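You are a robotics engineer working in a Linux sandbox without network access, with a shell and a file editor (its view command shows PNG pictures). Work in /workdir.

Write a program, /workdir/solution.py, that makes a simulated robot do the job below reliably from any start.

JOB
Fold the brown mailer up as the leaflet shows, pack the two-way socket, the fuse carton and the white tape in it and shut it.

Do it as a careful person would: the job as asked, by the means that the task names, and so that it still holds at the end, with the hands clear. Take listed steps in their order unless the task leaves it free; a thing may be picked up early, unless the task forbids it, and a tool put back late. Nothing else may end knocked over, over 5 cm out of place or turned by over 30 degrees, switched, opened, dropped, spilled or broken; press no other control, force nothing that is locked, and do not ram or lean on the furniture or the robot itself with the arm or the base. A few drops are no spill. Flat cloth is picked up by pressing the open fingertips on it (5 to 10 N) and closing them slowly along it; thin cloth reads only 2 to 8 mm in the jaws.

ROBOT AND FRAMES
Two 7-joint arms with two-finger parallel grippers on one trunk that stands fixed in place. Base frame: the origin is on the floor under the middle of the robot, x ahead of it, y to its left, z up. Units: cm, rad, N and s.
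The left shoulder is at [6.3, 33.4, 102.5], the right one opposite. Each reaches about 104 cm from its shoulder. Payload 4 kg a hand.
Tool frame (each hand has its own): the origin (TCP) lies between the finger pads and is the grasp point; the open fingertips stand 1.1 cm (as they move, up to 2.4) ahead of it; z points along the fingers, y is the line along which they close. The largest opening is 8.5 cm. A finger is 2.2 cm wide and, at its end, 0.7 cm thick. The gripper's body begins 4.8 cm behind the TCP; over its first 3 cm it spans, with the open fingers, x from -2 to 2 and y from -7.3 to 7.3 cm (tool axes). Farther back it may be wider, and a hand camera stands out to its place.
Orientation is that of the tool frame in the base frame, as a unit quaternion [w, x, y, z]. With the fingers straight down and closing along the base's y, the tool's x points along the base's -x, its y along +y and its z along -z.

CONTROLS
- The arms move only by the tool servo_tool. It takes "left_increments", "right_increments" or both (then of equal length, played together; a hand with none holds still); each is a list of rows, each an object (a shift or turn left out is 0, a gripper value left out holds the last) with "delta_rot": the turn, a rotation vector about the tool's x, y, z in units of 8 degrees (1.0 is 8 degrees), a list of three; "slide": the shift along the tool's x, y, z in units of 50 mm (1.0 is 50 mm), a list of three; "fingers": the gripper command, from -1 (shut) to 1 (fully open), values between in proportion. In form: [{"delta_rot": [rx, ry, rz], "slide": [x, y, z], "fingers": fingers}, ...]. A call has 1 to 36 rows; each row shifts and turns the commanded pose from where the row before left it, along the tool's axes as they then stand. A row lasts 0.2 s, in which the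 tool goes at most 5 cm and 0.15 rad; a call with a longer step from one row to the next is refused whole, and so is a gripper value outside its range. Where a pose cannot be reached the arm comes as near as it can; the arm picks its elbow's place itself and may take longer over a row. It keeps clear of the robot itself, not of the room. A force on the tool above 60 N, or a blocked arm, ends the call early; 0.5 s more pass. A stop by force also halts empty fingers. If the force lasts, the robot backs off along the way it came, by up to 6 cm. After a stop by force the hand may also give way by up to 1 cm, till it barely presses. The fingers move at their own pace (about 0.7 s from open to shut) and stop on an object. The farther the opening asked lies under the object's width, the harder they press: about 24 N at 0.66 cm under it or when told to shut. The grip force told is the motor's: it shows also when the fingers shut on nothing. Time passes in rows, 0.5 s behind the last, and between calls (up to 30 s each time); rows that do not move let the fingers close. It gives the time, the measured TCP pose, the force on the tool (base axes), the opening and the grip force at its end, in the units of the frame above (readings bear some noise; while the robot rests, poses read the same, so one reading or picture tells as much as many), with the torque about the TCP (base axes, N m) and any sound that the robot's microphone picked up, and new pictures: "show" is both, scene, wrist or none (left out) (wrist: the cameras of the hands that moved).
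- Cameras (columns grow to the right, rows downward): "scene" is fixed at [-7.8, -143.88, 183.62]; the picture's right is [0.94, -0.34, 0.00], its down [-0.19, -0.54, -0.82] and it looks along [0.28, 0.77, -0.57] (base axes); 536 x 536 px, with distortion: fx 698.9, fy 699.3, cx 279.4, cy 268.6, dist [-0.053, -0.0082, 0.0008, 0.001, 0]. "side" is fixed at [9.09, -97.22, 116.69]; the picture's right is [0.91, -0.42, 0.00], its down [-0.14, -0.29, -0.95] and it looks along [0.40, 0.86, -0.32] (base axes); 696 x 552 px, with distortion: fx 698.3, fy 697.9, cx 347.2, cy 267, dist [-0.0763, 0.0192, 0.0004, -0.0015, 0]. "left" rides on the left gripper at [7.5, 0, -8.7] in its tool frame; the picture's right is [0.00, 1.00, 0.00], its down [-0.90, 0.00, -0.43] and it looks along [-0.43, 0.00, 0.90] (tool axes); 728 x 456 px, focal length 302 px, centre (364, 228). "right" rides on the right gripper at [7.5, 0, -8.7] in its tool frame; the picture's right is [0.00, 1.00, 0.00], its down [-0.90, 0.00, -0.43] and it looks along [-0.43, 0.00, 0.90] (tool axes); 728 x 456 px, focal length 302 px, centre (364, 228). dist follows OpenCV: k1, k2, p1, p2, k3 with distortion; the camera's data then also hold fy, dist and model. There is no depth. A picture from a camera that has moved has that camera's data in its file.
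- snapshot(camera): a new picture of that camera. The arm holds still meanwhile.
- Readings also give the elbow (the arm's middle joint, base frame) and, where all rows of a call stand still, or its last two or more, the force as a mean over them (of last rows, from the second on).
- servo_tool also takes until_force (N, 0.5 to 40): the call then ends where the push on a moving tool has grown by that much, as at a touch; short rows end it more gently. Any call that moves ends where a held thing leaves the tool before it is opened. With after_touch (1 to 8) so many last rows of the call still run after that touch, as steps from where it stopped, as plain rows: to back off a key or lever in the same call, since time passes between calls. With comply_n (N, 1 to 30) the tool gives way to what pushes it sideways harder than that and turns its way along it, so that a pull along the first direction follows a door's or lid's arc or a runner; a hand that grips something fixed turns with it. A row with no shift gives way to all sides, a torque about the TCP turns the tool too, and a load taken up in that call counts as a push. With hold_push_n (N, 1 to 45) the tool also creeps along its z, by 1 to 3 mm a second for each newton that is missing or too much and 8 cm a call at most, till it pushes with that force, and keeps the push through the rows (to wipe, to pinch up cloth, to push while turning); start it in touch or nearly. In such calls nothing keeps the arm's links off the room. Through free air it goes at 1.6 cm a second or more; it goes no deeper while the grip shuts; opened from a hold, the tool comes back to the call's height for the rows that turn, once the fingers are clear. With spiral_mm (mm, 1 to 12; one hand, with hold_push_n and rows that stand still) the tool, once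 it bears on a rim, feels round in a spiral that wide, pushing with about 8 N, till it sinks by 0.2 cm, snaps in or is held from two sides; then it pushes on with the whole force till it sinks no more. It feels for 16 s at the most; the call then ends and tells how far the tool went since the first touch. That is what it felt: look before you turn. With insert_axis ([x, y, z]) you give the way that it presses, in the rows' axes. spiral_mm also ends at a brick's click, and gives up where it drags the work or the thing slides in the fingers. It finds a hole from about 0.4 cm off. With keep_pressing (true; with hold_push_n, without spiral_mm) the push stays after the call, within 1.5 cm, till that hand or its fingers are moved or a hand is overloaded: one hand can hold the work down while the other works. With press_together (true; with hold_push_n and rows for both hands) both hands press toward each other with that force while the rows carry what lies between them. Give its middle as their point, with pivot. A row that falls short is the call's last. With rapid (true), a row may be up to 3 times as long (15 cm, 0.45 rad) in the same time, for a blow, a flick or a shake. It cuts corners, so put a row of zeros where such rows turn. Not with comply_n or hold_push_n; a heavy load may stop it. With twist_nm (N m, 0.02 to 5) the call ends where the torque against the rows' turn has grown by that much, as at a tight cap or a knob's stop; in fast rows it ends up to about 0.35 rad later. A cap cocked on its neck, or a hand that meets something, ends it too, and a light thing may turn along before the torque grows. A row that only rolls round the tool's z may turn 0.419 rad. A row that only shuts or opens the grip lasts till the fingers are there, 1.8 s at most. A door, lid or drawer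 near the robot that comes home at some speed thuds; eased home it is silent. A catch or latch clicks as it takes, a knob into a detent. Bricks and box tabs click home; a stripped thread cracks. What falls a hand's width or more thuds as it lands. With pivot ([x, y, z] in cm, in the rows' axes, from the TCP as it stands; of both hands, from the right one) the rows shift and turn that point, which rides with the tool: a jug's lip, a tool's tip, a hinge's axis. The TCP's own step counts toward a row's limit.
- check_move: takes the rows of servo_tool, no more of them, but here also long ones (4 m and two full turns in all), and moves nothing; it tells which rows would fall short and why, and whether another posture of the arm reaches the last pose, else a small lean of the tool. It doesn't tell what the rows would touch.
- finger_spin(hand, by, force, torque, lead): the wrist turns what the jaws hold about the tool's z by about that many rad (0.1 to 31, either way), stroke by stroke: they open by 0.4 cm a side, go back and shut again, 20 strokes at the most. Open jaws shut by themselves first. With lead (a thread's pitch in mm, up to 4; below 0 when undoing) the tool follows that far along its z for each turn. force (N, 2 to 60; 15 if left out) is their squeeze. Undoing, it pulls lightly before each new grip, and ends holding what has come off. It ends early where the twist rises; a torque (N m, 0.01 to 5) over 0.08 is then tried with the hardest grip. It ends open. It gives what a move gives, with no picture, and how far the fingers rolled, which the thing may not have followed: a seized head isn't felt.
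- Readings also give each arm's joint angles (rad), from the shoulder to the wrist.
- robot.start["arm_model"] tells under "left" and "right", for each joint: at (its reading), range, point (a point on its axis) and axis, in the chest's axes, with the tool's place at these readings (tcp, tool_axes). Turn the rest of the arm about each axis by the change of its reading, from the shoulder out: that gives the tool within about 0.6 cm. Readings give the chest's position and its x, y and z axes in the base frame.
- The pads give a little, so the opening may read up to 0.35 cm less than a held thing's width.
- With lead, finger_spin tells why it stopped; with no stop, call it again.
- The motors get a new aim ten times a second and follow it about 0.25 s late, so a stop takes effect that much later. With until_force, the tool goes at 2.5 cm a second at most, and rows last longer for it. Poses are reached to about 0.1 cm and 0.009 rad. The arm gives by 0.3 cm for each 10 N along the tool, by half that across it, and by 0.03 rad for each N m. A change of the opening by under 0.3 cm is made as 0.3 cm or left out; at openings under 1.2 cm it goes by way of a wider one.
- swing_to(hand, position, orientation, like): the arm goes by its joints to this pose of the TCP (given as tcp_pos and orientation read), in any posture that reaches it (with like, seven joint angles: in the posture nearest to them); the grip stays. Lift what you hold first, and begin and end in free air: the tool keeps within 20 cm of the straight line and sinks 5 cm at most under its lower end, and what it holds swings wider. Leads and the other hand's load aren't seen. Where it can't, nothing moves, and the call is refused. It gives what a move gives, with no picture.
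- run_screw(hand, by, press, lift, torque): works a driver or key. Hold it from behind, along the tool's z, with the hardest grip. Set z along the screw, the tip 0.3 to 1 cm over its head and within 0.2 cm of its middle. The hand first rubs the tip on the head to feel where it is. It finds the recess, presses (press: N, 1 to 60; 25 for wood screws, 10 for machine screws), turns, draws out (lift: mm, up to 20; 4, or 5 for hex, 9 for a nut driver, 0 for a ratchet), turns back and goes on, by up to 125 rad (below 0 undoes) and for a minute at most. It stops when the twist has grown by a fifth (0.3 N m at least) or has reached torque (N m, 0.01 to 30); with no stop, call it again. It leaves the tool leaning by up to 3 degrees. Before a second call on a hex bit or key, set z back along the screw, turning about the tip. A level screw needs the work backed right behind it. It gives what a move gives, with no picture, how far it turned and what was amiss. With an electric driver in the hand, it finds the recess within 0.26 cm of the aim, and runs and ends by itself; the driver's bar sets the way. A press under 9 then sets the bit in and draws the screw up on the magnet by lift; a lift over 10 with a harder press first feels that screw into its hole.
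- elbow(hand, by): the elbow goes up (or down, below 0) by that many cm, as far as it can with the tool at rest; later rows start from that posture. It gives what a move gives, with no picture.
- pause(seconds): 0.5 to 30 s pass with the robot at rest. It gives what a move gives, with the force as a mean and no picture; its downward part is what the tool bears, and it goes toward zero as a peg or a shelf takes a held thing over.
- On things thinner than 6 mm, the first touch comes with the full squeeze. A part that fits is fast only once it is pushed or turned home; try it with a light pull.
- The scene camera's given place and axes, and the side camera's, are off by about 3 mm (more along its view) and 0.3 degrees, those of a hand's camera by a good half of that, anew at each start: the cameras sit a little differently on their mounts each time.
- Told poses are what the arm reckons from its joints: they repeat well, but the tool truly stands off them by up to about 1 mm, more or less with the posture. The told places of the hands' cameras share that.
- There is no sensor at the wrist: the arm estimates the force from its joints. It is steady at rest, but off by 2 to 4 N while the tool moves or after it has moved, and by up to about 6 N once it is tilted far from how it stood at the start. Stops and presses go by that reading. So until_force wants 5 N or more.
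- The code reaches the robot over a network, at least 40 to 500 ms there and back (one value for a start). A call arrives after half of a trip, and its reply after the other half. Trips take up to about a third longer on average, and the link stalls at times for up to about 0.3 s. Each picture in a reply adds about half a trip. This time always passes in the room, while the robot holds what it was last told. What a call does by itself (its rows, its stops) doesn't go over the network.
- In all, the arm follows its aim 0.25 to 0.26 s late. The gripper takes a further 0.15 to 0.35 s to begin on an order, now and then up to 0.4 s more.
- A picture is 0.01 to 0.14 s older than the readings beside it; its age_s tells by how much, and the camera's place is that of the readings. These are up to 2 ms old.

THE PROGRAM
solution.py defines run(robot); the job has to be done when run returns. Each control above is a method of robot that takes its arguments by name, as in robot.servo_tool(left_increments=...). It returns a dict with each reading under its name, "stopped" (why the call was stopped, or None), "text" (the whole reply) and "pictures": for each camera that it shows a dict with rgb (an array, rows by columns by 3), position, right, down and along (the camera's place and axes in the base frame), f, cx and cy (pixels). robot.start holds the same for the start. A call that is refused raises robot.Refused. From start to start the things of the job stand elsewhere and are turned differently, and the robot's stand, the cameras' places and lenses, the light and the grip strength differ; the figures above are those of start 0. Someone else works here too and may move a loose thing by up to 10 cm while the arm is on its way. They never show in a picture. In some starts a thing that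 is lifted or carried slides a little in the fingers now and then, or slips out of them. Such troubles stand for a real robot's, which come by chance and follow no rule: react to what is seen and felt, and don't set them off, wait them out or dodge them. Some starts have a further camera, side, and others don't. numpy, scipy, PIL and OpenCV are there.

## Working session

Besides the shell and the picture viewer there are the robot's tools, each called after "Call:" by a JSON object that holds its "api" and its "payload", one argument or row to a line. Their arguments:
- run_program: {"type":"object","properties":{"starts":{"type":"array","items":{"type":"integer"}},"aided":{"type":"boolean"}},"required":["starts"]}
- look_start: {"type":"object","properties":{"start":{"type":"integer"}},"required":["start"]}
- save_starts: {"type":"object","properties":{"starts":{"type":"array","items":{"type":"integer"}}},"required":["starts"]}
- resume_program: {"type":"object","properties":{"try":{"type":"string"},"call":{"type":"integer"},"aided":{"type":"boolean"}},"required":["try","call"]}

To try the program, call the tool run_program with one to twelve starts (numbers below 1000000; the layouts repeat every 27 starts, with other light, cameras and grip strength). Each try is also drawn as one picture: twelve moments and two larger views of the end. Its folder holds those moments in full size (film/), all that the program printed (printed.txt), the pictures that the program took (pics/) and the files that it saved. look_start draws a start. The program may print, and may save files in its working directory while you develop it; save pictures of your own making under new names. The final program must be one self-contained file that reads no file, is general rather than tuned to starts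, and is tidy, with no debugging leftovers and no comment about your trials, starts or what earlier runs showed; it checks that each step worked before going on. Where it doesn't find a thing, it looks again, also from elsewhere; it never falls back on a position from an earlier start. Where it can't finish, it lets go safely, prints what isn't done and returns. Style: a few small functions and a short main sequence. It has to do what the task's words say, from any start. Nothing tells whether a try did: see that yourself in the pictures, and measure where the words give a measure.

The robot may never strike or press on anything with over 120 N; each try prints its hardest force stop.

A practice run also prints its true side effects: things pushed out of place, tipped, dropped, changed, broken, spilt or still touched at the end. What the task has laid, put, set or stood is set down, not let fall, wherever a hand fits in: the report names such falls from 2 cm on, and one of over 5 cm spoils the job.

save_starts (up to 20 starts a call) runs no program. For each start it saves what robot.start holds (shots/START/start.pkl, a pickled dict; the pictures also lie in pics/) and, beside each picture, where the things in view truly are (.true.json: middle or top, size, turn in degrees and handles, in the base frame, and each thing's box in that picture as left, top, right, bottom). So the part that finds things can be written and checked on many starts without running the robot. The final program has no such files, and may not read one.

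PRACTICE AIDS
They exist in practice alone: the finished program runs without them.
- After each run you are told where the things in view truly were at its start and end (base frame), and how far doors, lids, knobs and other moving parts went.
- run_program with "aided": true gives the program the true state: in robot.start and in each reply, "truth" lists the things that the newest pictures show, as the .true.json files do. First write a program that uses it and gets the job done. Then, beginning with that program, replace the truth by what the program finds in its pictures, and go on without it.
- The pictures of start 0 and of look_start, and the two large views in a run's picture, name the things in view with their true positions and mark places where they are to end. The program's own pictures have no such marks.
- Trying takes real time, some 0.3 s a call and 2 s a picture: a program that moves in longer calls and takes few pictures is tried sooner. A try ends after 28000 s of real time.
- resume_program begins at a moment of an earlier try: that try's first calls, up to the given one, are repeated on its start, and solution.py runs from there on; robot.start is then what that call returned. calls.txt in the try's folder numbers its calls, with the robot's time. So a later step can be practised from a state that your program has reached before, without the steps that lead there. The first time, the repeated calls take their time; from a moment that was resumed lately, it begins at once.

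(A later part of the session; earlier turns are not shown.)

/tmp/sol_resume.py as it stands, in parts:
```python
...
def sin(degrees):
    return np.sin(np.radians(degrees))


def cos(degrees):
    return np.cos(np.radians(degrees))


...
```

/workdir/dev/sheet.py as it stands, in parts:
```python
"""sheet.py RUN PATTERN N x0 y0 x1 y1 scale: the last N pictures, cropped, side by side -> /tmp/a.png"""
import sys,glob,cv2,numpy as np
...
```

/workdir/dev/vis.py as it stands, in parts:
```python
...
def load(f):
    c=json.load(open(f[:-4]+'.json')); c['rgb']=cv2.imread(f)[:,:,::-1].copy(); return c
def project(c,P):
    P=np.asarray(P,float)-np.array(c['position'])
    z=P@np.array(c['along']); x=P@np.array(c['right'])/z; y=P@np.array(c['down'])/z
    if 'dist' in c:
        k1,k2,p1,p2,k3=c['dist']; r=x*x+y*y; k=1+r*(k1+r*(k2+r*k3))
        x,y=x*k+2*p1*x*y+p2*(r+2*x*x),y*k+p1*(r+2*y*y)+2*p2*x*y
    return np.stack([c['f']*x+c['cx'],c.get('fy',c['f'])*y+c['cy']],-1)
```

Call:
{"api": "run_program", "payload": {
  "starts": [0,3,7,9,11,13,16,19,22,24],
  "aided": true
}}

```text
start 0: the program ran to its end; ended at 40 s after 17 calls; force stops 0; side effects: none; picture: runs/046_start0/film.png
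truly, at the start (base frame, cm): brown mailer middle [31.0, -16.2, 72.1], turned -93.0 degrees; two-way socket middle [53.8, -25.4, 73.3], turned -116.0 degrees; brown mailer inside top [31.4, -16.2, 72.3], turned -93.0 degrees; fuse carton middle [64.7, -31.6, 72.9], turned 77.0 degrees; white tape middle [44.8, 14.1, 72.9], turned -154.0 degrees; brown mailer left inner wall middle [32.2, 3.7, 72.2], turned to -0.0 degrees (shut 90.0, open 0.0); brown mailer left wall top middle [32.0, 0.3, 72.2], turned to -0.0 degrees (shut 90.0, open 0.0); brown mailer left back ear middle [40.4, -4.7, 72.2], turned to 0.0 degrees (shut 90.0, open 0.0); brown mailer left outer wall middle [31.8, -3.2, 72.2], turned to -0.0 degrees (shut 90.0, open 0.0); brown mailer left lid wing middle [49.1, -6.2, 72.1], turned to 0.0 degrees (shut 90.0, open 0.0); brown mailer right lid wing middle [47.9, -28.2, 72.1], turned to 0.0 degrees (shut 90.0, open 0.0); brown mailer left front ear middle [23.1, -3.7, 72.2], turned to -0.0 degrees (shut 90.0, open 0.0); brown mailer back wall middle [39.8, -16.7, 72.1], turned to -0.0 degrees (shut 90.0, open 0.0); brown mailer right back ear middle [39.0, -28.6, 72.1], turned to 0.0 degrees (shut 90.0, open 0.0); brown mailer right inner wall middle [29.9, -36.1, 72.2], turned to -0.0 degrees (shut 90.0, open 0.0); brown mailer lid middle [48.5, -17.2, 72.1], turned to -0.0 degrees (shut 90.0, open 0.0)
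truly, at the end (base frame, cm): brown mailer middle [31.0, -16.2, 72.1], turned -93.0 degrees; two-way socket middle [53.8, -25.4, 73.3], turned -116.0 degrees; brown mailer inside top [31.4, -16.2, 72.3], turned -93.0 degrees; fuse carton middle [64.7, -31.6, 72.9], turned 77.0 degrees; white tape middle [44.8, 14.1, 72.9], turned -154.0 degrees; brown mailer left inner wall middle [32.2, 3.7, 72.2], turned to -0.0 degrees (shut 90.0, open 0.0); brown mailer left wall top middle [32.0, 0.3, 72.2], turned to -0.0 degrees (shut 90.0, open 0.0); brown mailer left back ear middle [40.4, -4.7, 72.2], turned to 0.0 degrees (shut 90.0, open 0.0); brown mailer left lid wing middle [49.1, -6.2, 72.1], turned to 0.0 degrees (shut 90.0, open 0.0); brown mailer left outer wall middle [31.8, -3.2, 72.2], turned to -0.0 degrees (shut 90.0, open 0.0); brown mailer left front ear middle [23.1, -3.7, 72.2], turned to -0.0 degrees (shut 90.0, open 0.0); brown mailer back wall middle [39.8, -16.7, 72.1], turned to -0.0 degrees (shut 90.0, open 0.0); brown mailer lid middle [48.5, -17.2, 72.1], turned to -0.0 degrees (shut 90.0, open 0.0); mailer leaflet middle [78.2, -0.2, 85.3], turned -83.0 degrees; brown mailer tuck flap middle [56.7, -17.6, 72.1], turned to 0.0 degrees (shut 90.0, open 0.0); brown mailer right inner wall middle [29.9, -36.1, 72.2], turned to -0.0 degrees (shut 90.0, open 0.0)
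truly, parts that move: brown mailer left inner wall turns from 90 (shut) to 0 (open) degrees: -0 at the start, -0 to -0 on the way, -0 at the end; brown mailer left wall top turns from 90 (shut) to 0 (open) degrees: -0 at the start, -0 to -0 on the way, -0 at the end; brown mailer left back ear turns from 90 (shut) to 0 (open) degrees: 0 at the start, 0 to 0 on the way, 0 at the end; brown mailer left outer wall turns from 90 (shut) to 0 (open) degrees: -0 at the start, -0 to -0 on the way, -0 at the end; brown mailer left lid wing turns from 90 (shut) to 0 (open) degrees: 0 at the start, 0 to 0 on the way, 0 at the end; brown mailer right lid wing turns from 90 (shut) to 0 (open) degrees: 0 at the start, 0 to 0 on the way, 0 at the end; brown mailer left front ear turns from 90 (shut) to 0 (open) degrees: -0 at the start, -0 to -0 on the way, -0 at the end; brown mailer back wall turns from 90 (shut) to 0 (open) degrees: -0 at the start, -0 to -0 on the way, -0 at the end

start 3: the program ran to its end; ended at 50 s after 17 calls; force stops 0; side effects: none; picture: runs/046_start3/film.png
truly, at the start (base frame, cm): brown mailer middle [35.0, 2.4, 72.1], turned -129.0 degrees; two-way socket middle [58.2, -20.3, 73.0], turned 62.0 degrees; brown mailer inside top [35.3, 2.2, 72.3], turned -129.0 degrees; fuse carton middle [49.1, -17.7, 73.2], turned 134.0 degrees; white tape middle [54.9, 27.8, 72.9], turned -141.0 degrees; brown mailer left inner wall middle [47.5, 17.9, 72.2], turned to -0.0 degrees (shut 90.0, open 0.0); brown mailer left wall top middle [45.4, 15.3, 72.2], turned to -0.0 degrees (shut 90.0, open 0.0); brown mailer left outer wall middle [43.2, 12.5, 72.2], turned to -0.0 degrees (shut 90.0, open 0.0); brown mailer left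 back ear middle [49.3, 6.3, 72.2], turned to 0.0 degrees (shut 90.0, open 0.0); brown mailer right lid wing middle [41.6, -17.1, 72.1], turned to 0.0 degrees (shut 90.0, open 0.0); brown mailer left front ear middle [35.8, 17.2, 72.2], turned to -0.0 degrees (shut 90.0, open 0.0); brown mailer tuck flap middle [55.0, -13.8, 72.1], turned to 0.0 degrees (shut 90.0, open 0.0); brown mailer left lid wing middle [55.5, 0.0, 72.1], turned to 0.0 degrees (shut 90.0, open 0.0); brown mailer lid middle [48.5, -8.5, 72.1], turned to -0.0 degrees (shut 90.0, open 0.0); brown mailer right back ear middle [34.2, -12.3, 72.1], turned to 0.0 degrees (shut 90.0, open 0.0); brown mailer back wall middle [41.8, -3.1, 72.1], turned to -0.0 degrees (shut 90.0, open 0.0)
truly, at the end (base frame, cm): brown mailer middle [35.0, 2.4, 72.1], turned -129.0 degrees; two-way socket middle [58.2, -20.3, 73.0], turned 62.0 degrees; brown mailer inside top [35.3, 2.2, 72.3], turned -129.0 degrees; fuse carton middle [49.1, -17.7, 73.2], turned 134.0 degrees; white tape middle [54.9, 27.8, 72.9], turned -141.0 degrees; brown mailer left inner wall middle [47.5, 17.9, 72.2], turned to -0.0 degrees (shut 90.0, open 0.0); brown mailer left wall top middle [45.4, 15.3, 72.2], turned to -0.0 degrees (shut 90.0, open 0.0); brown mailer left outer wall middle [43.2, 12.5, 72.2], turned to -0.0 degrees (shut 90.0, open 0.0); brown mailer left front ear middle [35.8, 17.2, 72.2], turned to -0.0 degrees (shut 90.0, open 0.0); brown mailer left back ear middle [49.3, 6.3, 72.2], turned to 0.0 degrees (shut 90.0, open 0.0); brown mailer left lid wing middle [55.5, 0.0, 72.1], turned to 0.0 degrees (shut 90.0, open 0.0); brown mailer front wall middle [28.2, 8.0, 72.1], turned to 0.0 degrees (shut 90.0, open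 0.0); brown mailer back wall middle [41.8, -3.1, 72.1], turned to -0.0 degrees (shut 90.0, open 0.0); mailer leaflet middle [78.4, -1.7, 85.3], turned -96.0 degrees; brown mailer lid middle [48.5, -8.5, 72.1], turned to -0.0 degrees (shut 90.0, open 0.0); red plug shell middle [54.9, 67.9, 74.2], turned -90.0 degrees
truly, parts that move: brown mailer left inner wall turns from 90 (shut) to 0 (open) degrees: -0 at the start, -0 to -0 on the way, -0 at the end; brown mailer left wall top turns from 90 (shut) to 0 (open) degrees: -0 at the start, -0 to -0 on the way, -0 at the end; brown mailer left outer wall turns from 90 (shut) to 0 (open) degrees: -0 at the start, -0 to -0 on the way, -0 at the end; brown mailer left back ear turns from 90 (shut) to 0 (open) degrees: 0 at the start, 0 to 0 on the way, 0 at the end; brown mailer right lid wing turns from 90 (shut) to 0 (open) degrees: 0 at the start, 0 to 0 on the way, 0 at the end; brown mailer left front ear turns from 90 (shut) to 0 (open) degrees: -0 at the start, -0 to -0 on the way, -0 at the end; brown mailer tuck flap turns from 90 (shut) to 0 (open) degrees: 0 at the start, 0 to 0 on the way, 0 at the end; brown mailer left lid wing turns from 90 (shut) to 0 (open) degrees: 0 at the start, 0 to 0 on the way, 0 at the end

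start 7: the program ran to its end; ended at 37 s after 17 calls; force stops 0; side effects: none; picture: runs/046_start7/film.png
truly, at the start (base frame, cm): brown mailer middle [59.1, -5.0, 72.2], turned 116.0 degrees; two-way socket middle [70.2, -34.7, 73.0], turned -110.0 degrees; brown mailer inside top [58.7, -5.2, 72.3], turned 116.0 degrees; fuse carton middle [54.3, -35.9, 72.9], turned 37.0 degrees; white tape middle [70.0, 17.0, 72.9], turned 97.0 degrees; brown mailer left lid wing middle [48.1, -22.6, 72.2], turned to -0.0 degrees (shut 90.0, open 0.0); brown mailer left back ear middle [56.5, -19.6, 72.2], turned to -0.0 degrees (shut 90.0, open 0.0); brown mailer right inner wall middle [50.4, 12.9, 72.2], turned to -0.0 degrees (shut 90.0, open 0.0); brown mailer right wall top middle [51.9, 9.8, 72.2], turned to -0.0 degrees (shut 90.0, open 0.0); brown mailer left inner wall middle [67.7, -22.9, 72.2], turned to -0.0 degrees (shut 90.0, open 0.0); brown mailer right back ear middle [46.0, 2.0, 72.2], turned to -0.0 degrees (shut 90.0, open 0.0); brown mailer right outer wall middle [53.4, 6.7, 72.2], turned to 0.0 degrees (shut 90.0, open 0.0); brown mailer left wall top middle [66.2, -19.9, 72.2], turned to -0.0 degrees (shut 90.0, open 0.0); brown mailer left outer wall middle [64.7, -16.7, 72.2], turned to 0.0 degrees (shut 90.0, open 0.0); brown mailer lid middle [43.4, -12.6, 72.2], turned to -0.0 degrees (shut 90.0, open 0.0); brown mailer right lid wing middle [38.5, -2.7, 72.2], turned to -0.0 degrees (shut 90.0, open 0.0)
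truly, at the end (base frame, cm): brown mailer middle [59.1, -5.0, 72.2], turned 116.0 degrees; two-way socket middle [70.2, -34.7, 73.0], turned -110.0 degrees; brown mailer inside top [58.7, -5.2, 72.3], turned 116.0 degrees; fuse carton middle [54.3, -35.9, 72.9], turned 37.0 degrees; white tape middle [70.0, 17.0, 72.9], turned 97.0 degrees; brown mailer right front ear middle [61.6, 9.6, 72.2], turned to -0.0 degrees (shut 90.0, open 0.0); brown mailer front wall middle [67.0, -1.2, 72.2], turned to -0.0 degrees (shut 90.0, open 0.0); brown mailer right wall top middle [51.9, 9.8, 72.2], turned to -0.0 degrees (shut 90.0, open 0.0); brown mailer right outer wall middle [53.4, 6.7, 72.2], turned to 0.0 degrees (shut 90.0, open 0.0); brown mailer right inner wall middle [50.4, 12.9, 72.2], turned to -0.0 degrees (shut 90.0, open 0.0); mailer leaflet middle [91.1, -4.6, 85.3], turned -89.0 degrees; brown mailer right back ear middle [46.0, 2.0, 72.2], turned to -0.0 degrees (shut 90.0, open 0.0); brown mailer left front ear middle [72.1, -12.0, 72.2], turned to -0.0 degrees (shut 90.0, open 0.0); yellow plug shell middle [72.1, 47.9, 74.2], turned -70.0 degrees; red plug shell middle [64.9, 47.9, 74.2], turned -90.0 degrees; mug middle [97.0, 32.0, 76.7], turned -130.0 degrees
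truly, parts that move: brown mailer left lid wing turns from 90 (shut) to 0 (open) degrees: -0 at the start, -0 to -0 on the way, -0 at the end; brown mailer left back ear turns from 90 (shut) to 0 (open) degrees: -0 at the start, -0 to -0 on the way, -0 at the end; brown mailer right inner wall turns from 90 (shut) to 0 (open) degrees: -0 at the start, -0 to -0 on the way, -0 at the end; brown mailer right wall top turns from 90 (shut) to 0 (open) degrees: -0 at the start, -0 to -0 on the way, -0 at the end; brown mailer left inner wall turns from 90 (shut) to 0 (open) degrees: -0 at the start, -0 to -0 on the way, -0 at the end; brown mailer right back ear turns from 90 (shut) to 0 (open) degrees: -0 at the start, -0 to -0 on the way, -0 at the end; brown mailer right outer wall turns from 90 (shut) to 0 (open) degrees: 0 at the start, 0 to 0 on the way, 0 at the end; brown mailer left wall top turns from 90 (shut) to 0 (open) degrees: -0 at the start, -0 to -0 on the way, -0 at the end

start 9: the program ran to its end; ended at 45 s after 17 calls; force stops 0; side effects: none; picture: runs/046_start9/film.png
truly, at the start (base frame, cm): brown mailer middle [50.7, 4.1, 72.1], turned -56.0 degrees; two-way socket middle [45.3, -21.3, 73.0], turned -160.0 degrees; brown mailer inside top [51.1, 4.3, 72.3], turned -56.0 degrees; fuse carton middle [55.9, -26.0, 72.9], turned 23.0 degrees; white tape middle [64.0, 32.7, 72.9], turned 168.0 degrees; brown mailer left back ear middle [51.3, 18.9, 72.1], turned to 0.0 degrees (shut 90.0, open 0.0); brown mailer left outer wall middle [43.5, 14.9, 72.1], turned to -0.0 degrees (shut 90.0, open 0.0); brown mailer left lid wing middle [59.2, 23.0, 72.1], turned to 0.0 degrees (shut 90.0, open 0.0); brown mailer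 left wall top middle [41.6, 17.8, 72.1], turned to 0.0 degrees (shut 90.0, open 0.0); brown mailer left inner wall middle [39.7, 20.7, 72.1], turned to 0.0 degrees (shut 90.0, open 0.0); brown mailer back wall middle [58.1, 9.0, 72.1], turned to -0.0 degrees (shut 90.0, open 0.0); brown mailer right front ear middle [50.2, -10.7, 72.1], turned to -0.0 degrees (shut 90.0, open 0.0); brown mailer lid middle [65.3, 13.8, 72.1], turned to -0.0 degrees (shut 90.0, open 0.0); brown mailer right wall top middle [59.9, -9.6, 72.1], turned to 0.0 degrees (shut 90.0, open 0.0); brown mailer right inner wall middle [61.8, -12.5, 72.1], turned to 0.0 degrees (shut 90.0, open 0.0); brown mailer left front ear middle [36.9, 9.3, 72.1], turned to -0.0 degrees (shut 90.0, open 0.0)
truly, at the end (base frame, cm): brown mailer middle [50.7, 4.1, 72.1], turned -56.0 degrees; two-way socket middle [45.3, -21.3, 73.0], turned -160.0 degrees; brown mailer inside top [51.1, 4.3, 72.3], turned -56.0 degrees; fuse carton middle [55.9, -26.0, 72.9], turned 23.0 degrees; white tape middle [64.0, 32.7, 72.9], turned 168.0 degrees; brown mailer left lid wing middle [59.2, 23.0, 72.1], turned to 0.0 degrees (shut 90.0, open 0.0); brown mailer tuck flap middle [72.1, 18.4, 72.1], turned to -0.0 degrees (shut 90.0, open 0.0); brown mailer left back ear middle [51.3, 18.9, 72.1], turned to 0.0 degrees (shut 90.0, open 0.0); brown mailer lid middle [65.3, 13.8, 72.1], turned to -0.0 degrees (shut 90.0, open 0.0); red plug shell middle [64.8, 57.9, 74.2], turned -90.0 degrees; brown mailer back wall middle [58.1, 9.0, 72.1], turned to -0.0 degrees (shut 90.0, open 0.0); yellow plug shell middle [72.1, 57.9, 74.2], turned -70.0 degrees; brown mailer left wall top middle [41.6, 17.8, 72.1], turned to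 0.0 degrees (shut 90.0, open 0.0); brown mailer left outer wall middle [43.5, 14.9, 72.1], turned to -0.0 degrees (shut 90.0, open 0.0); brown mailer left inner wall middle [39.7, 20.7, 72.1], turned to 0.0 degrees (shut 90.0, open 0.0); cord seal middle [80.1, 56.4, 72.9], turned 90.0 degrees
truly, parts that move: brown mailer left back ear turns from 90 (shut) to 0 (open) degrees: 0 at the start, 0 to 0 on the way, 0 at the end; brown mailer left outer wall turns from 90 (shut) to 0 (open) degrees: -0 at the start, -0 to -0 on the way, -0 at the end; brown mailer left lid wing turns from 90 (shut) to 0 (open) degrees: 0 at the start, 0 to 0 on the way, 0 at the end; brown mailer left wall top turns from 90 (shut) to 0 (open) degrees: 0 at the start, 0 to 0 on the way, 0 at the end; brown mailer left inner wall turns from 90 (shut) to 0 (open) degrees: 0 at the start, 0 to 0 on the way, 0 at the end; brown mailer back wall turns from 90 (shut) to 0 (open) degrees: -0 at the start, -0 to -0 on the way, -0 at the end; brown mailer right front ear turns from 90 (shut) to 0 (open) degrees: -0 at the start, -0 to -0 on the way, -0 at the end; brown mailer lid turns from 90 (shut) to 0 (open) degrees: -0 at the start, -0 to -0 on the way, -0 at the end

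start 11: the program ran to its end; ended at 49 s after 17 calls; force stops 0; side effects: none; picture: runs/046_start11/film.png
truly, at the start (base frame, cm): brown mailer middle [43.4, 1.8, 72.1], turned -123.0 degrees; two-way socket middle [67.4, -12.3, 73.3], turned 154.0 degrees; brown mailer inside top [43.7, 1.6, 72.3], turned -123.0 degrees; fuse carton middle [55.0, -28.8, 72.9], turned 82.0 degrees; white tape middle [62.4, 29.0, 72.9], turned 21.0 degrees; brown mailer left inner wall middle [54.3, 18.5, 72.1], turned to 0.0 degrees (shut 90.0, open 0.0); brown mailer right lid wing middle [52.0, -17.0, 72.1], turned to 0.0 degrees (shut 90.0, open 0.0); brown mailer left wall top middle [52.4, 15.6, 72.1], turned to -0.0 degrees (shut 90.0, open 0.0); brown mailer left outer wall middle [50.5, 12.7, 72.1], turned to -0.0 degrees (shut 90.0, open 0.0); brown mailer left front ear middle [42.7, 16.6, 72.1], turned to -0.0 degrees (shut 90.0, open 0.0); brown mailer right back ear middle [44.1, -13.0, 72.2], turned to -0.0 degrees (shut 90.0, open 0.0); brown mailer left back ear middle [57.2, 7.1, 72.2], turned to 0.0 degrees (shut 90.0, open 0.0); brown mailer right inner wall middle [32.5, -14.9, 72.1], turned to -0.0 degrees (shut 90.0, open 0.0); brown mailer right wall top middle [34.4, -12.0, 72.1], turned to -0.0 degrees (shut 90.0, open 0.0); brown mailer right outer wall middle [36.3, -9.1, 72.1], turned to -0.0 degrees (shut 90.0, open 0.0); brown mailer lid middle [58.0, -7.7, 72.1], turned to -0.0 degrees (shut 90.0, open 0.0)
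truly, at the end (base frame, cm): brown mailer middle [43.4, 1.8, 72.1], turned -123.0 degrees; two-way socket middle [67.4, -12.3, 73.3], turned 154.0 degrees; brown mailer inside top [43.7, 1.6, 72.3], turned -123.0 degrees; fuse carton middle [55.0, -28.8, 72.9], turned 82.0 degrees; white tape middle [62.4, 29.0, 72.9], turned 21.0 degrees; brown mailer left inner wall middle [54.3, 18.5, 72.1], turned to 0.0 degrees (shut 90.0, open 0.0); brown mailer left wall top middle [52.4, 15.6, 72.1], turned to -0.0 degrees (shut 90.0, open 0.0); brown mailer left outer wall middle [50.5, 12.7, 72.1], turned to -0.0 degrees (shut 90.0, open 0.0); brown mailer left back ear middle [57.2, 7.1, 72.2], turned to 0.0 degrees (shut 90.0, open 0.0); brown mailer left front ear middle [42.7, 16.6, 72.1], turned to -0.0 degrees (shut 90.0, open 0.0); brown mailer left lid wing middle [64.0, 1.5, 72.1], turned to 0.0 degrees (shut 90.0, open 0.0); red plug shell middle [64.8, 62.9, 74.2], turned -90.0 degrees; brown mailer back wall middle [50.8, -3.0, 72.2], turned to 0.0 degrees (shut 90.0, open 0.0); brown mailer front wall middle [36.0, 6.6, 72.1], turned to 0.0 degrees (shut 90.0, open 0.0); yellow plug shell middle [72.1, 62.9, 74.2], turned -70.0 degrees; mailer leaflet middle [94.0, 6.3, 85.3], turned -102.0 degrees
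truly, parts that move: brown mailer left inner wall turns from 90 (shut) to 0 (open) degrees: 0 at the start, 0 to 0 on the way, 0 at the end; brown mailer right lid wing turns from 90 (shut) to 0 (open) degrees: 0 at the start, 0 to 0 on the way, 0 at the end; brown mailer left wall top turns from 90 (shut) to 0 (open) degrees: -0 at the start, -0 to -0 on the way, -0 at the end; brown mailer left outer wall turns from 90 (shut) to 0 (open) degrees: -0 at the start, -0 to -0 on the way, -0 at the end; brown mailer left front ear turns from 90 (shut) to 0 (open) degrees: -0 at the start, -0 to -0 on the way, -0 at the end; brown mailer right back ear turns from 90 (shut) to 0 (open) degrees: -0 at the start, -0 to -0 on the way, -0 at the end; brown mailer left back ear turns from 90 (shut) to 0 (open) degrees: 0 at the start, 0 to 0 on the way, 0 at the end; brown mailer right inner wall turns from 90 (shut) to 0 (open) degrees: -0 at the start, -0 to -0 on the way, -0 at the end

start 13: the program ran to its end; ended at 48 s after 17 calls; force stops 0; side effects: none; picture: runs/046_start13/film.png
truly, at the start (base frame, cm): brown mailer middle [53.1, -6.8, 72.2], turned -88.0 degrees; two-way socket middle [58.7, -30.3, 73.3], turned 30.0 degrees; brown mailer inside top [53.5, -6.8, 72.3], turned -88.0 degrees; fuse carton middle [80.9, -22.7, 72.9], turned -116.0 degrees; white tape middle [66.5, 26.6, 72.9], turned -165.0 degrees; brown mailer right wall top middle [53.7, -23.2, 72.2], turned to -0.0 degrees (shut 90.0, open 0.0); brown mailer right inner wall middle [53.8, -26.7, 72.2], turned to -0.0 degrees (shut 90.0, open 0.0); brown mailer right front ear middle [44.9, -19.0, 72.2], turned to -0.0 degrees (shut 90.0, open 0.0); brown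 mailer right outer wall middle [53.6, -19.8, 72.2], turned to 0.0 degrees (shut 90.0, open 0.0); brown mailer right back ear middle [62.2, -18.5, 72.1], turned to 0.0 degrees (shut 90.0, open 0.0); brown mailer left inner wall middle [52.5, 13.1, 72.2], turned to -0.0 degrees (shut 90.0, open 0.0); brown mailer front wall middle [44.4, -7.1, 72.2], turned to -0.0 degrees (shut 90.0, open 0.0); brown mailer left wall top middle [52.6, 9.7, 72.2], turned to -0.0 degrees (shut 90.0, open 0.0); brown mailer left outer wall middle [52.7, 6.2, 72.2], turned to -0.0 degrees (shut 90.0, open 0.0); brown mailer left front ear middle [44.1, 4.9, 72.2], turned to -0.0 degrees (shut 90.0, open 0.0); brown mailer back wall middle [61.9, -6.5, 72.1], turned to 0.0 degrees (shut 90.0, open 0.0)
truly, at the end (base frame, cm): brown mailer middle [53.1, -6.8, 72.2], turned -88.0 degrees; two-way socket middle [58.7, -30.3, 73.3], turned 30.0 degrees; brown mailer inside top [53.5, -6.8, 72.3], turned -88.0 degrees; fuse carton middle [80.9, -22.7, 72.9], turned -116.0 degrees; white tape middle [66.5, 26.6, 72.9], turned -165.0 degrees; brown mailer left inner wall middle [52.5, 13.1, 72.2], turned to -0.0 degrees (shut 90.0, open 0.0); brown mailer left back ear middle [61.4, 5.5, 72.1], turned to 0.0 degrees (shut 90.0, open 0.0); brown mailer left wall top middle [52.6, 9.7, 72.2], turned to -0.0 degrees (shut 90.0, open 0.0); brown mailer left lid wing middle [70.2, 4.8, 72.1], turned to 0.0 degrees (shut 90.0, open 0.0); brown mailer left outer wall middle [52.7, 6.2, 72.2], turned to -0.0 degrees (shut 90.0, open 0.0); red plug shell middle [69.9, 57.9, 74.2], turned -90.0 degrees; brown mailer left front ear middle [44.1, 4.9, 72.2], turned to -0.0 degrees (shut 90.0, open 0.0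); brown mailer lid middle [70.6, -6.2, 72.1], turned to -0.0 degrees (shut 90.0, open 0.0); mailer leaflet middle [95.6, 6.0, 85.3], turned -85.0 degrees; brown mailer back wall middle [61.9, -6.5, 72.1], turned to 0.0 degrees (shut 90.0, open 0.0); brown mailer tuck flap middle [78.8, -5.9, 72.2], turned to -0.0 degrees (shut 90.0, open 0.0)
truly, parts that move: brown mailer right wall top turns from 90 (shut) to 0 (open) degrees: -0 at the start, -0 to -0 on the way, -0 at the end; brown mailer right inner wall turns from 90 (shut) to 0 (open) degrees: -0 at the start, -0 to -0 on the way, -0 at the end; brown mailer right front ear turns from 90 (shut) to 0 (open) degrees: -0 at the start, -0 to -0 on the way, -0 at the end; brown mailer right outer wall turns from 90 (shut) to 0 (open) degrees: 0 at the start, 0 to 0 on the way, 0 at the end; brown mailer right back ear turns from 90 (shut) to 0 (open) degrees: 0 at the start, 0 to 0 on the way, 0 at the end; brown mailer left inner wall turns from 90 (shut) to 0 (open) degrees: -0 at the start, -0 to -0 on the way, -0 at the end; brown mailer front wall turns from 90 (shut) to 0 (open) degrees: -0 at the start, -0 to -0 on the way, -0 at the end; brown mailer left wall top turns from 90 (shut) to 0 (open) degrees: -0 at the start, -0 to -0 on the way, -0 at the end

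start 16: the program ran to its end; ended at 40 s after 17 calls; force stops 0; side effects: none; picture: runs/046_start16/film.png
truly, at the start (base frame, cm): brown mailer middle [54.1, 11.3, 72.1], turned -76.0 degrees; two-way socket middle [74.8, -5.5, 73.0], turned 92.0 degrees; brown mailer inside top [54.5, 11.4, 72.3], turned -76.0 degrees; fuse carton middle [70.4, -25.0, 72.9], turned 0.0 degrees; white tape middle [72.6, 24.8, 73.2], turned 24.0 degrees; brown mailer left inner wall middle [49.2, 30.6, 72.1], turned to 0.0 degrees (shut 90.0, open 0.0); brown mailer left wall top middle [50.0, 27.3, 72.1], turned to -0.0 degrees (shut 90.0, open 0.0); brown mailer left outer wall middle [50.9, 23.9, 72.1], turned to 0.0 degrees (shut 90.0, open 0.0); brown mailer left back ear middle [59.5, 25.1, 72.1], turned to 0.0 degrees (shut 90.0, open 0.0); brown mailer left lid wing middle [68.3, 26.3, 72.1], turned to 0.0 degrees (shut 90.0, open 0.0); brown mailer left front ear middle [42.7, 20.8, 72.1], turned to -0.0 degrees (shut 90.0, open 0.0); brown mailer back wall middle [62.6, 13.5, 72.1], turned to -0.0 degrees (shut 90.0, open 0.0); brown mailer right inner wall middle [59.0, -8.0, 72.1], turned to -0.0 degrees (shut 90.0, open 0.0); brown mailer lid middle [71.0, 15.6, 72.1], turned to -0.0 degrees (shut 90.0, open 0.0); brown mailer right wall top middle [58.1, -4.7, 72.1], turned to -0.0 degrees (shut 90.0, open 0.0); brown mailer front wall middle [45.6, 9.2, 72.1], turned to -0.0 degrees (shut 90.0, open 0.0)
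truly, at the end (base frame, cm): brown mailer middle [54.1, 11.3, 72.1], turned -76.0 degrees; two-way socket middle [74.8, -5.5, 73.0], turned 92.0 degrees; brown mailer inside top [54.5, 11.4, 72.3], turned -76.0 degrees; fuse carton middle [70.4, -25.0, 72.9], turned 0.0 degrees; white tape middle [72.6, 24.8, 73.2], turned 24.0 degrees; brown mailer left lid wing middle [68.3, 26.3, 72.1], turned to 0.0 degrees (shut 90.0, open 0.0); brown mailer lid middle [71.0, 15.6, 72.1], turned to -0.0 degrees (shut 90.0, open 0.0); brown mailer tuck flap middle [79.0, 17.6, 72.1], turned to 0.0 degrees (shut 90.0, open 0.0); brown mailer left back ear middle [59.5, 25.1, 72.1], turned to 0.0 degrees (shut 90.0, open 0.0); brown mailer back wall middle [62.6, 13.5, 72.1], turned to -0.0 degrees (shut 90.0, open 0.0); brown mailer right lid wing middle [73.8, 4.9, 72.1], turned to 0.0 degrees (shut 90.0, open 0.0); brown mailer left outer wall middle [50.9, 23.9, 72.1], turned to 0.0 degrees (shut 90.0, open 0.0); brown mailer left wall top middle [50.0, 27.3, 72.1], turned to -0.0 degrees (shut 90.0, open 0.0); brown mailer right back ear middle [65.4, 1.8, 72.1], turned to 0.0 degrees (shut 90.0, open 0.0); brown mailer left inner wall middle [49.2, 30.6, 72.1], turned to 0.0 degrees (shut 90.0, open 0.0); mailer leaflet middle [94.6, 5.4, 85.3], turned -85.0 degrees
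truly, parts that move: brown mailer left inner wall turns from 90 (shut) to 0 (open) degrees: 0 at the start, 0 to 0 on the way, 0 at the end; brown mailer left wall top turns from 90 (shut) to 0 (open) degrees: -0 at the start, -0 to -0 on the way, -0 at the end; brown mailer left outer wall turns from 90 (shut) to 0 (open) degrees: 0 at the start, 0 to 0 on the way, 0 at the end; brown mailer left back ear turns from 90 (shut) to 0 (open) degrees: 0 at the start, 0 to 0 on the way, 0 at the end; brown mailer left lid wing turns from 90 (shut) to 0 (open) degrees: 0 at the start, 0 to 0 on the way, 0 at the end; brown mailer left front ear turns from 90 (shut) to 0 (open) degrees: -0 at the start, -0 to -0 on the way, -0 at the end; brown mailer back wall turns from 90 (shut) to 0 (open) degrees: -0 at the start, -0 to -0 on the way, -0 at the end; brown mailer right inner wall turns from 90 (shut) to 0 (open) degrees: -0 at the start, -0 to -0 on the way, -0 at the end

start 19: the program ran to its end; ended at 38 s after 17 calls; force stops 0; side effects: none; picture: runs/046_start19/film.png
truly, at the start (base frame, cm): brown mailer middle [56.3, 16.1, 72.2], turned 139.0 degrees; two-way socket middle [66.2, -10.6, 73.0], turned -123.0 degrees; brown mailer inside top [56.0, 15.8, 72.3], turned 139.0 degrees; fuse carton middle [67.6, -20.8, 72.9], turned 62.0 degrees; white tape middle [77.4, 39.9, 72.9], turned 52.0 degrees; brown mailer left lid wing middle [53.1, -4.4, 72.2], turned to -0.0 degrees (shut 90.0, open 0.0); brown mailer left back ear middle [59.6, 1.6, 72.2], turned to -0.0 degrees (shut 90.0, open 0.0); brown mailer lid middle [44.8, 2.9, 72.2], turned to -0.0 degrees (shut 90.0, open 0.0); brown mailer tuck flap middle [39.3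, -3.3, 72.1], turned to 0.0 degrees (shut 90.0, open 0.0); brown mailer right front ear middle [52.9, 30.5, 72.2], turned to -0.0 degrees (shut 90.0, open 0.0); brown mailer back wall middle [50.5, 9.4, 72.2], turned to 0.0 degrees (shut 90.0, open 0.0); brown mailer right inner wall middle [41.3, 29.2, 72.2], turned to -0.0 degrees (shut 90.0, open 0.0); brown mailer right wall top middle [43.9, 26.9, 72.2], turned to -0.0 degrees (shut 90.0, open 0.0); brown mailer right outer wall middle [46.5, 24.6, 72.2], turned to 0.0 degrees (shut 90.0, open 0.0); brown mailer left wall top middle [68.7, 5.2, 72.2], turned to -0.0 degrees (shut 90.0, open 0.0); brown mailer left outer wall middle [66.1, 7.5, 72.2], turned to 0.0 degrees (shut 90.0, open 0.0)
truly, at the end (base frame, cm): brown mailer middle [56.3, 16.1, 72.2], turned 139.0 degrees; two-way socket middle [66.2, -10.6, 73.0], turned -123.0 degrees; brown mailer inside top [56.0, 15.8, 72.3], turned 139.0 degrees; fuse carton middle [67.6, -20.8, 72.9], turned 62.0 degrees; white tape middle [77.4, 39.9, 72.9], turned 52.0 degrees; mug middle [97.0, 52.0, 76.7], turned -130.0 degrees; brown mailer front wall middle [62.0, 22.7, 72.2], turned to -0.0 degrees (shut 90.0, open 0.0); brown mailer left front ear middle [71.0, 14.7, 72.2], turned to -0.0 degrees (shut 90.0, open 0.0); brown mailer right front ear middle [52.9, 30.5, 72.2], turned to -0.0 degrees (shut 90.0, open 0.0); cord seal middle [80.1, 66.4, 72.9], turned 90.0 degrees; yellow plug shell middle [72.1, 67.9, 74.2], turned -70.0 degrees; red plug shell middle [64.9, 67.9, 74.2], turned -90.0 degrees; cord seal middle [79.5, 71.6, 72.9], turned 90.0 degrees; mailer leaflet middle [95.8, 8.6, 85.3], turned -92.0 degrees; brown mailer left outer wall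 middle [66.1, 7.5, 72.2], turned to 0.0 degrees (shut 90.0, open 0.0); brown mailer right outer wall middle [46.5, 24.6, 72.2], turned to 0.0 degrees (shut 90.0, open 0.0)
truly, parts that move: brown mailer left lid wing turns from 90 (shut) to 0 (open) degrees: -0 at the start, -0 to -0 on the way, -0 at the end; brown mailer left back ear turns from 90 (shut) to 0 (open) degrees: -0 at the start, -0 to -0 on the way, -0 at the end; brown mailer lid turns from 90 (shut) to 0 (open) degrees: -0 at the start, -0 to -0 on the way, -0 at the end; brown mailer tuck flap turns from 90 (shut) to 0 (open) degrees: 0 at the start, 0 to 0 on the way, 0 at the end; brown mailer right front ear turns from 90 (shut) to 0 (open) degrees: -0 at the start, -0 to -0 on the way, -0 at the end; brown mailer back wall turns from 90 (shut) to 0 (open) degrees: 0 at the start, 0 to 0 on the way, 0 at the end; brown mailer right inner wall turns from 90 (shut) to 0 (open) degrees: -0 at the start, -0 to -0 on the way, -0 at the end; brown mailer right wall top turns from 90 (shut) to 0 (open) degrees: -0 at the start, -0 to -0 on the way, -0 at the end

start 22: the program ran to its end; ended at 37 s after 17 calls; force stops 0; side effects: none; picture: runs/046_start22/film.png
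truly, at the start (base frame, cm): brown mailer middle [43.3, -8.1, 72.1], turned -112.0 degrees; two-way socket middle [60.6, -19.7, 73.3], turned 62.0 degrees; brown mailer inside top [43.7, -8.3, 72.3], turned -112.0 degrees; fuse carton middle [71.9, -31.6, 72.9], turned -5.0 degrees; white tape middle [61.6, 15.4, 72.9], turned 137.0 degrees; brown mailer left inner wall middle [50.8, 10.3, 72.1], turned to -0.0 degrees (shut 90.0, open 0.0); brown mailer left wall top middle [49.5, 7.1, 72.1], turned to -0.0 degrees (shut 90.0, open 0.0); brown mailer left outer wall middle [48.2, 3.9, 72.1], turned to -0.0 degrees (shut 90.0, open 0.0); brown mailer left back ear middle [55.8, -0.3, 72.1], turned to 0.0 degrees (shut 90.0, open 0.0); brown mailer left front ear middle [39.8, 6.2, 72.2], turned to -0.0 degrees (shut 90.0, open 0.0); brown mailer right lid wing middle [55.3, -24.9, 72.1], turned to 0.0 degrees (shut 90.0, open 0.0); brown mailer right back ear middle [46.8, -22.5, 72.1], turned to 0.0 degrees (shut 90.0, open 0.0); brown mailer left lid wing middle [63.6, -4.5, 72.1], turned to 0.0 degrees (shut 90.0, open 0.0); brown mailer right inner wall middle [35.8, -26.6, 72.1], turned to 0.0 degrees (shut 90.0, open 0.0); brown mailer right wall top middle [37.1, -23.4, 72.1], turned to 0.0 degrees (shut 90.0, open 0.0); brown mailer back wall middle [51.5, -11.5, 72.1], turned to -0.0 degrees (shut 90.0, open 0.0)
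truly, at the end (base frame, cm): brown mailer middle [43.3, -8.1, 72.1], turned -112.0 degrees; two-way socket middle [60.6, -19.7, 73.3], turned 62.0 degrees; brown mailer inside top [43.7, -8.3, 72.3], turned -112.0 degrees; fuse carton middle [71.9, -31.6, 72.9], turned -5.0 degrees; white tape middle [61.6, 15.4, 72.9], turned 137.0 degrees; brown mailer left inner wall middle [50.8, 10.3, 72.1], turned to -0.0 degrees (shut 90.0, open 0.0); brown mailer left wall top middle [49.5, 7.1, 72.1], turned to -0.0 degrees (shut 90.0, open 0.0); brown mailer left back ear middle [55.8, -0.3, 72.1], turned to 0.0 degrees (shut 90.0, open 0.0); brown mailer left outer wall middle [48.2, 3.9, 72.1], turned to -0.0 degrees (shut 90.0, open 0.0); brown mailer left lid wing middle [63.6, -4.5, 72.1], turned to 0.0 degrees (shut 90.0, open 0.0); brown mailer left front ear middle [39.8, 6.2, 72.2], turned to -0.0 degrees (shut 90.0, open 0.0); mailer leaflet middle [92.0, 8.2, 85.3], turned -86.0 degrees; brown mailer back wall middle [51.5, -11.5, 72.1], turned to -0.0 degrees (shut 90.0, open 0.0); brown mailer lid middle [59.5, -14.7, 72.1], turned to -0.0 degrees (shut 90.0, open 0.0); brown mailer front wall middle [35.2, -4.8, 72.1], turned to -0.0 degrees (shut 90.0, open 0.0); brown mailer tuck flap middle [67.1, -17.8, 72.1], turned to 0.0 degrees (shut 90.0, open 0.0)
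truly, parts that move: brown mailer left inner wall turns from 90 (shut) to 0 (open) degrees: -0 at the start, -0 to -0 on the way, -0 at the end; brown mailer left wall top turns from 90 (shut) to 0 (open) degrees: -0 at the start, -0 to -0 on the way, -0 at the end; brown mailer left outer wall turns from 90 (shut) to 0 (open) degrees: -0 at the start, -0 to -0 on the way, -0 at the end; brown mailer left back ear turns from 90 (shut) to 0 (open) degrees: 0 at the start, 0 to 0 on the way, 0 at the end; brown mailer left front ear turns from 90 (shut) to 0 (open) degrees: -0 at the start, -0 to -0 on the way, -0 at the end; brown mailer right lid wing turns from 90 (shut) to 0 (open) degrees: 0 at the start, 0 to 0 on the way, 0 at the end; brown mailer right back ear turns from 90 (shut) to 0 (open) degrees: 0 at the start, 0 to 0 on the way, 0 at the end; brown mailer left lid wing turns from 90 (shut) to 0 (open) degrees: 0 at the start, 0 to 0 on the way, 0 at the end

start 24: the program ran to its end; ended at 44 s after 17 calls; force stops 0; side effects: none; picture: runs/046_start24/film.png
truly, at the start (base frame, cm): brown mailer middle [52.9, -4.5, 72.2], turned -47.0 degrees; two-way socket middle [69.8, -31.8, 73.0], turned 53.0 degrees; brown mailer inside top [53.2, -4.3, 72.3], turned -47.0 degrees; fuse carton middle [49.4, -30.5, 72.9], turned 111.0 degrees; white tape middle [56.7, 24.9, 72.9], turned -97.0 degrees; brown mailer left back ear middle [51.0, 10.1, 72.2], turned to -0.0 degrees (shut 90.0, open 0.0); brown mailer left lid wing middle [58.0, 15.5, 72.2], turned to -0.0 degrees (shut 90.0, open 0.0); brown mailer back wall middle [59.3, 1.5, 72.2], turned to 0.0 degrees (shut 90.0, open 0.0); brown mailer left outer wall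 middle [44.0, 4.9, 72.2], turned to 0.0 degrees (shut 90.0, open 0.0); brown mailer left wall top middle [41.6, 7.4, 72.2], turned to -0.0 degrees (shut 90.0, open 0.0); brown mailer lid middle [65.6, 7.5, 72.2], turned to -0.0 degrees (shut 90.0, open 0.0); brown mailer left inner wall middle [39.2, 9.9, 72.2], turned to -0.0 degrees (shut 90.0, open 0.0); brown mailer right front ear middle [54.9, -19.2, 72.2], turned to -0.0 degrees (shut 90.0, open 0.0); brown mailer tuck flap middle [71.6, 13.2, 72.1], turned to 0.0 degrees (shut 90.0, open 0.0); brown mailer left front ear middle [38.4, -1.8, 72.2], turned to -0.0 degrees (shut 90.0, open 0.0); brown mailer right inner wall middle [66.7, -19.0, 72.2], turned to -0.0 degrees (shut 90.0, open 0.0)
truly, at the end (base frame, cm): brown mailer middle [52.9, -4.5, 72.2], turned -47.0 degrees; two-way socket middle [69.8, -31.8, 73.0], turned 53.0 degrees; brown mailer inside top [53.2, -4.3, 72.3], turned -47.0 degrees; fuse carton middle [49.4, -30.5, 72.9], turned 111.0 degrees; white tape middle [56.7, 24.9, 72.9], turned -97.0 degrees; brown mailer left lid wing middle [58.0, 15.5, 72.2], turned to -0.0 degrees (shut 90.0, open 0.0); brown mailer left back ear middle [51.0, 10.1, 72.2], turned to -0.0 degrees (shut 90.0, open 0.0); brown mailer tuck flap middle [71.6, 13.2, 72.1], turned to 0.0 degrees (shut 90.0, open 0.0); brown mailer lid middle [65.6, 7.5, 72.2], turned to -0.0 degrees (shut 90.0, open 0.0); brown mailer left inner wall middle [39.2, 9.9, 72.2], turned to -0.0 degrees (shut 90.0, open 0.0); brown mailer left wall top middle [41.6, 7.4, 72.2], turned to -0.0 degrees (shut 90.0, open 0.0); brown mailer back wall middle [59.3, 1.5, 72.2], turned to 0.0 degrees (shut 90.0, open 0.0); brown mailer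 left outer wall middle [44.0, 4.9, 72.2], turned to 0.0 degrees (shut 90.0, open 0.0); brown mailer right lid wing middle [73.2, -0.5, 72.2], turned to -0.0 degrees (shut 90.0, open 0.0); brown mailer left front ear middle [38.4, -1.8, 72.2], turned to -0.0 degrees (shut 90.0, open 0.0); red plug shell middle [64.8, 57.9, 74.2], turned -90.0 degrees
truly, parts that move: brown mailer left back ear turns from 90 (shut) to 0 (open) degrees: -0 at the start, -0 to -0 on the way, -0 at the end; brown mailer left lid wing turns from 90 (shut) to 0 (open) degrees: -0 at the start, -0 to -0 on the way, -0 at the end; brown mailer back wall turns from 90 (shut) to 0 (open) degrees: 0 at the start, 0 to 0 on the way, 0 at the end; brown mailer left outer wall turns from 90 (shut) to 0 (open) degrees: 0 at the start, 0 to 0 on the way, 0 at the end; brown mailer left wall top turns from 90 (shut) to 0 (open) degrees: -0 at the start, -0 to -0 on the way, -0 at the end; brown mailer lid turns from 90 (shut) to 0 (open) degrees: -0 at the start, -0 to -0 on the way, -0 at the end; brown mailer left inner wall turns from 90 (shut) to 0 (open) degrees: -0 at the start, -0 to -0 on the way, -0 at the end; brown mailer right front ear turns from 90 (shut) to 0 (open) degrees: -0 at the start, -0 to -0 on the way, -0 at the end
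```

```bash
cd /workdir; cat > dev/data.py <<'E'
import pickle,glob
def replies(run):
    f=open(glob.glob(f'/workdir/runs/{run}*/replies.pkl')[0],'rb'); R=[]
    try:
        while 1: R.append(pickle.load(f))
    except EOFError: pass
    return R
def wrist(R): return [(n,c) for r in R[1:] for n,c in r.get('pictures',{}).items() if n in('left','right')]
def truth(R):
    T={}
    for r in R:
        for t in r.get('truth',[]): T.setdefault(t['name'],t)
    return T
E
python3 - <<'E'
import sys; sys.path.insert(0,'dev')
from data import *
import cv2,numpy as np
rows=[]
for s in (0,9,11,16,19,24):
    P=wrist(replies(f'046_start{s}/'[:-1]+'' if 0 else f'046_start{s}'))
    rows.append(np.hstack([cv2.resize(P[i][1]['rgb'],None,fx=0.55,fy=0.55,interpolation=cv2.INTER_AREA) for i in (0,3,4,6)]))
cv2.imwrite('/tmp/a.png',np.vstack(rows)[:,:,::-1])
E
```

```text
(no output)
```

View /tmp/a.png

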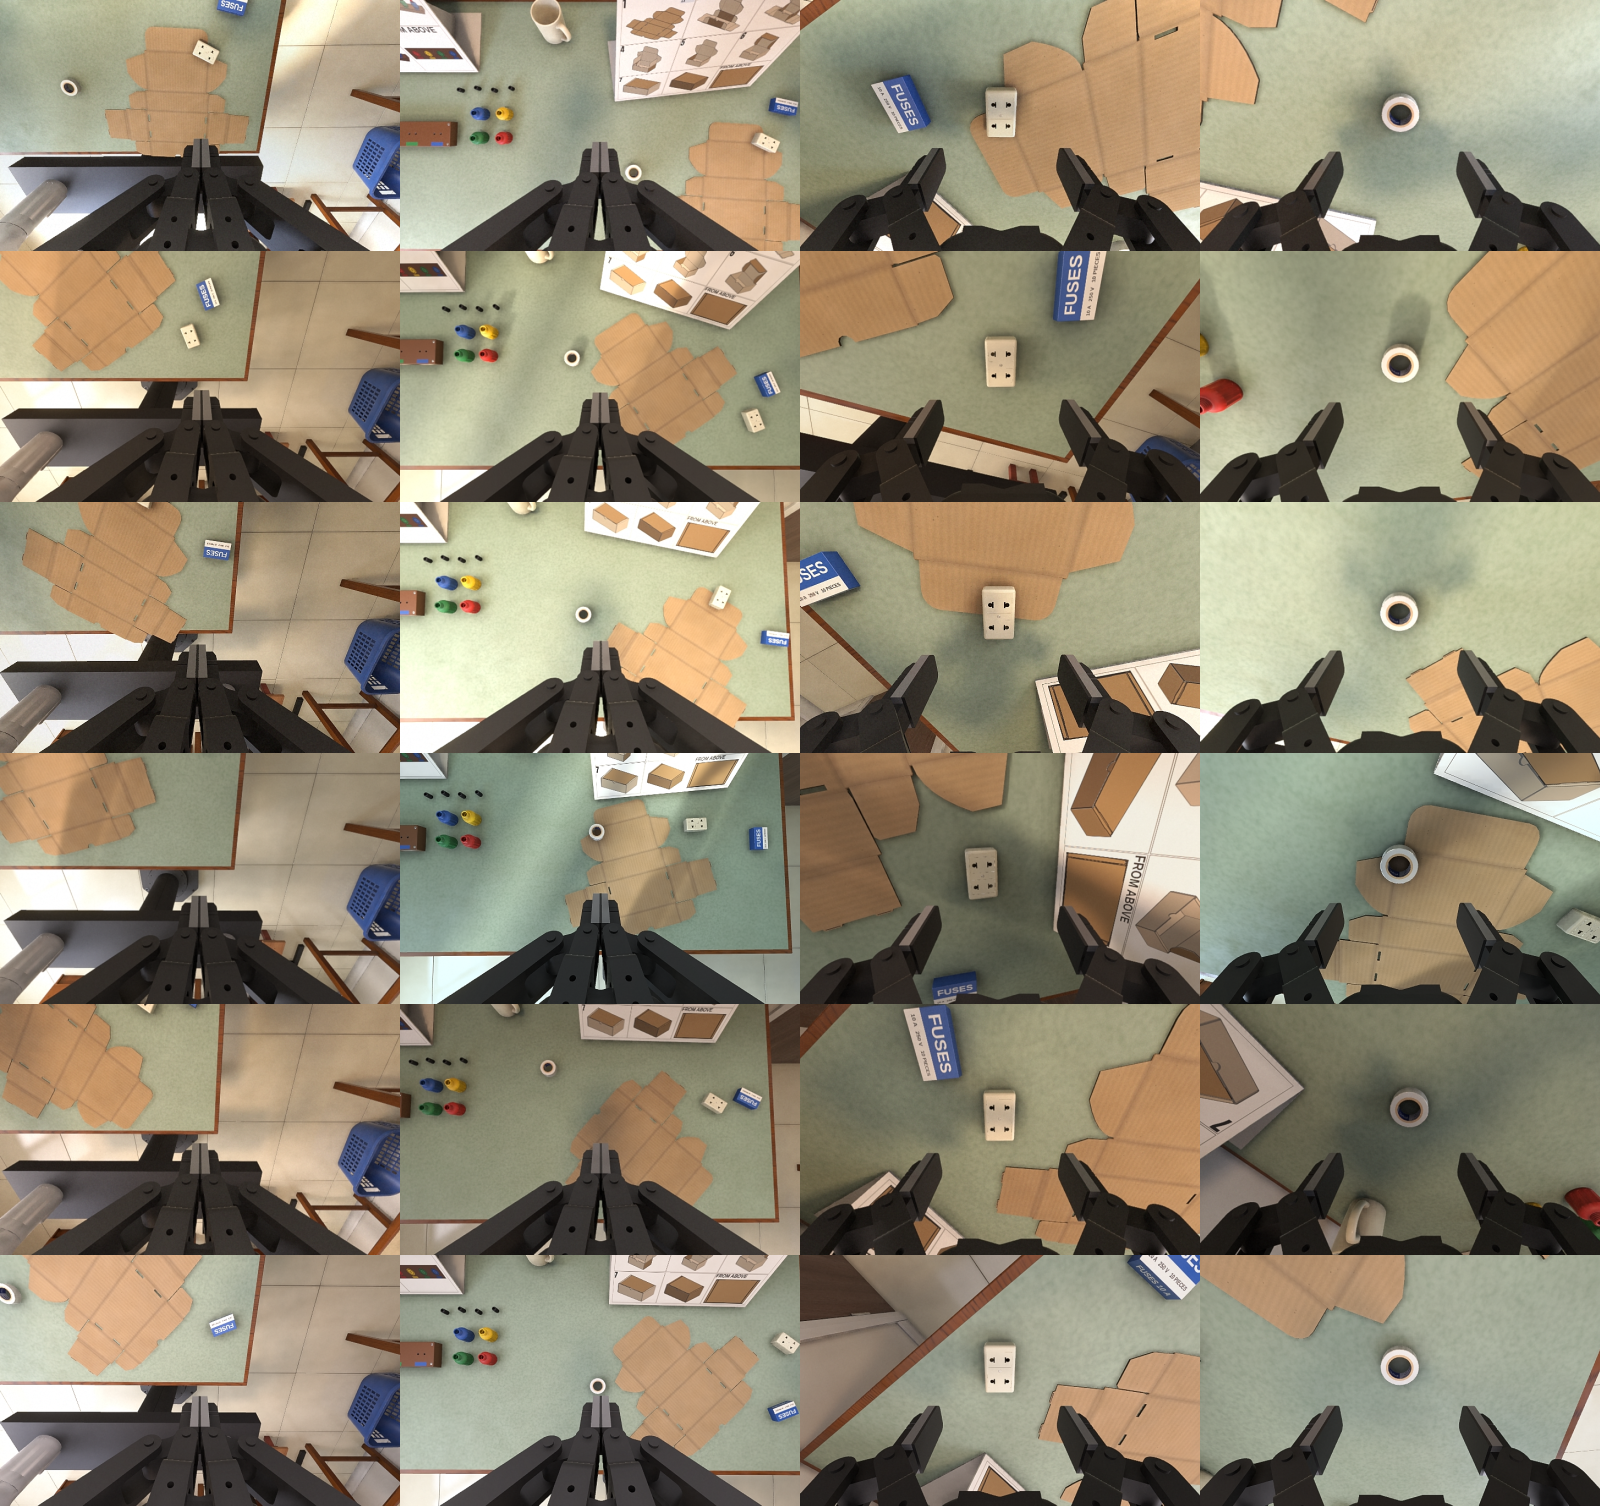

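```bash
cd /workdir; python3 - <<'E'
import sys; sys.path.insert(0,'dev')
from data import *; from vis import project
import cv2,numpy as np
np.set_printoptions(precision=2,suppress=True)
S=(0,3,7,9,11,13,16,19,22,24); rows=[];acc={}
g=np.arange(-4.5,4.5,0.06); U,V=np.meshgrid(g,-g)
for name,i,h in (('two-way socket',4,2.1),('fuse carton',5,1.8),('white tape',6,1.8)):
    r=[];r2=[]
    for s in S:
        R=replies(f'046_start{s}'); c=wrist(R)[i][1]; t=truth(R)[name]; a=np.radians(t['yaw'])
        P=np.stack([t['centre'][0]+U*np.cos(a)-V*np.sin(a),t['centre'][1]+U*np.sin(a)+V*np.cos(a),U*0+t['centre'][2]+h/2],-1)
        q=project(c,P).astype(np.float32); im=cv2.remap(c['rgb'],q[...,0],q[...,1],cv2.INTER_LINEAR); r.append(im)
        L=np.log(im+8.0); f=L[...,2]+L[...,0]-L[...,1]; f-=np.median(f[:15]); r2.append(np.repeat(np.clip(128+f*160,0,255).astype(np.uint8)[...,None],3,2))
    rows+= [np.hstack(r),np.hstack(r2)]
cv2.imwrite('/tmp/a.png',np.vstack(rows)[:,:,::-1])
E
```

```text
(no output)
```

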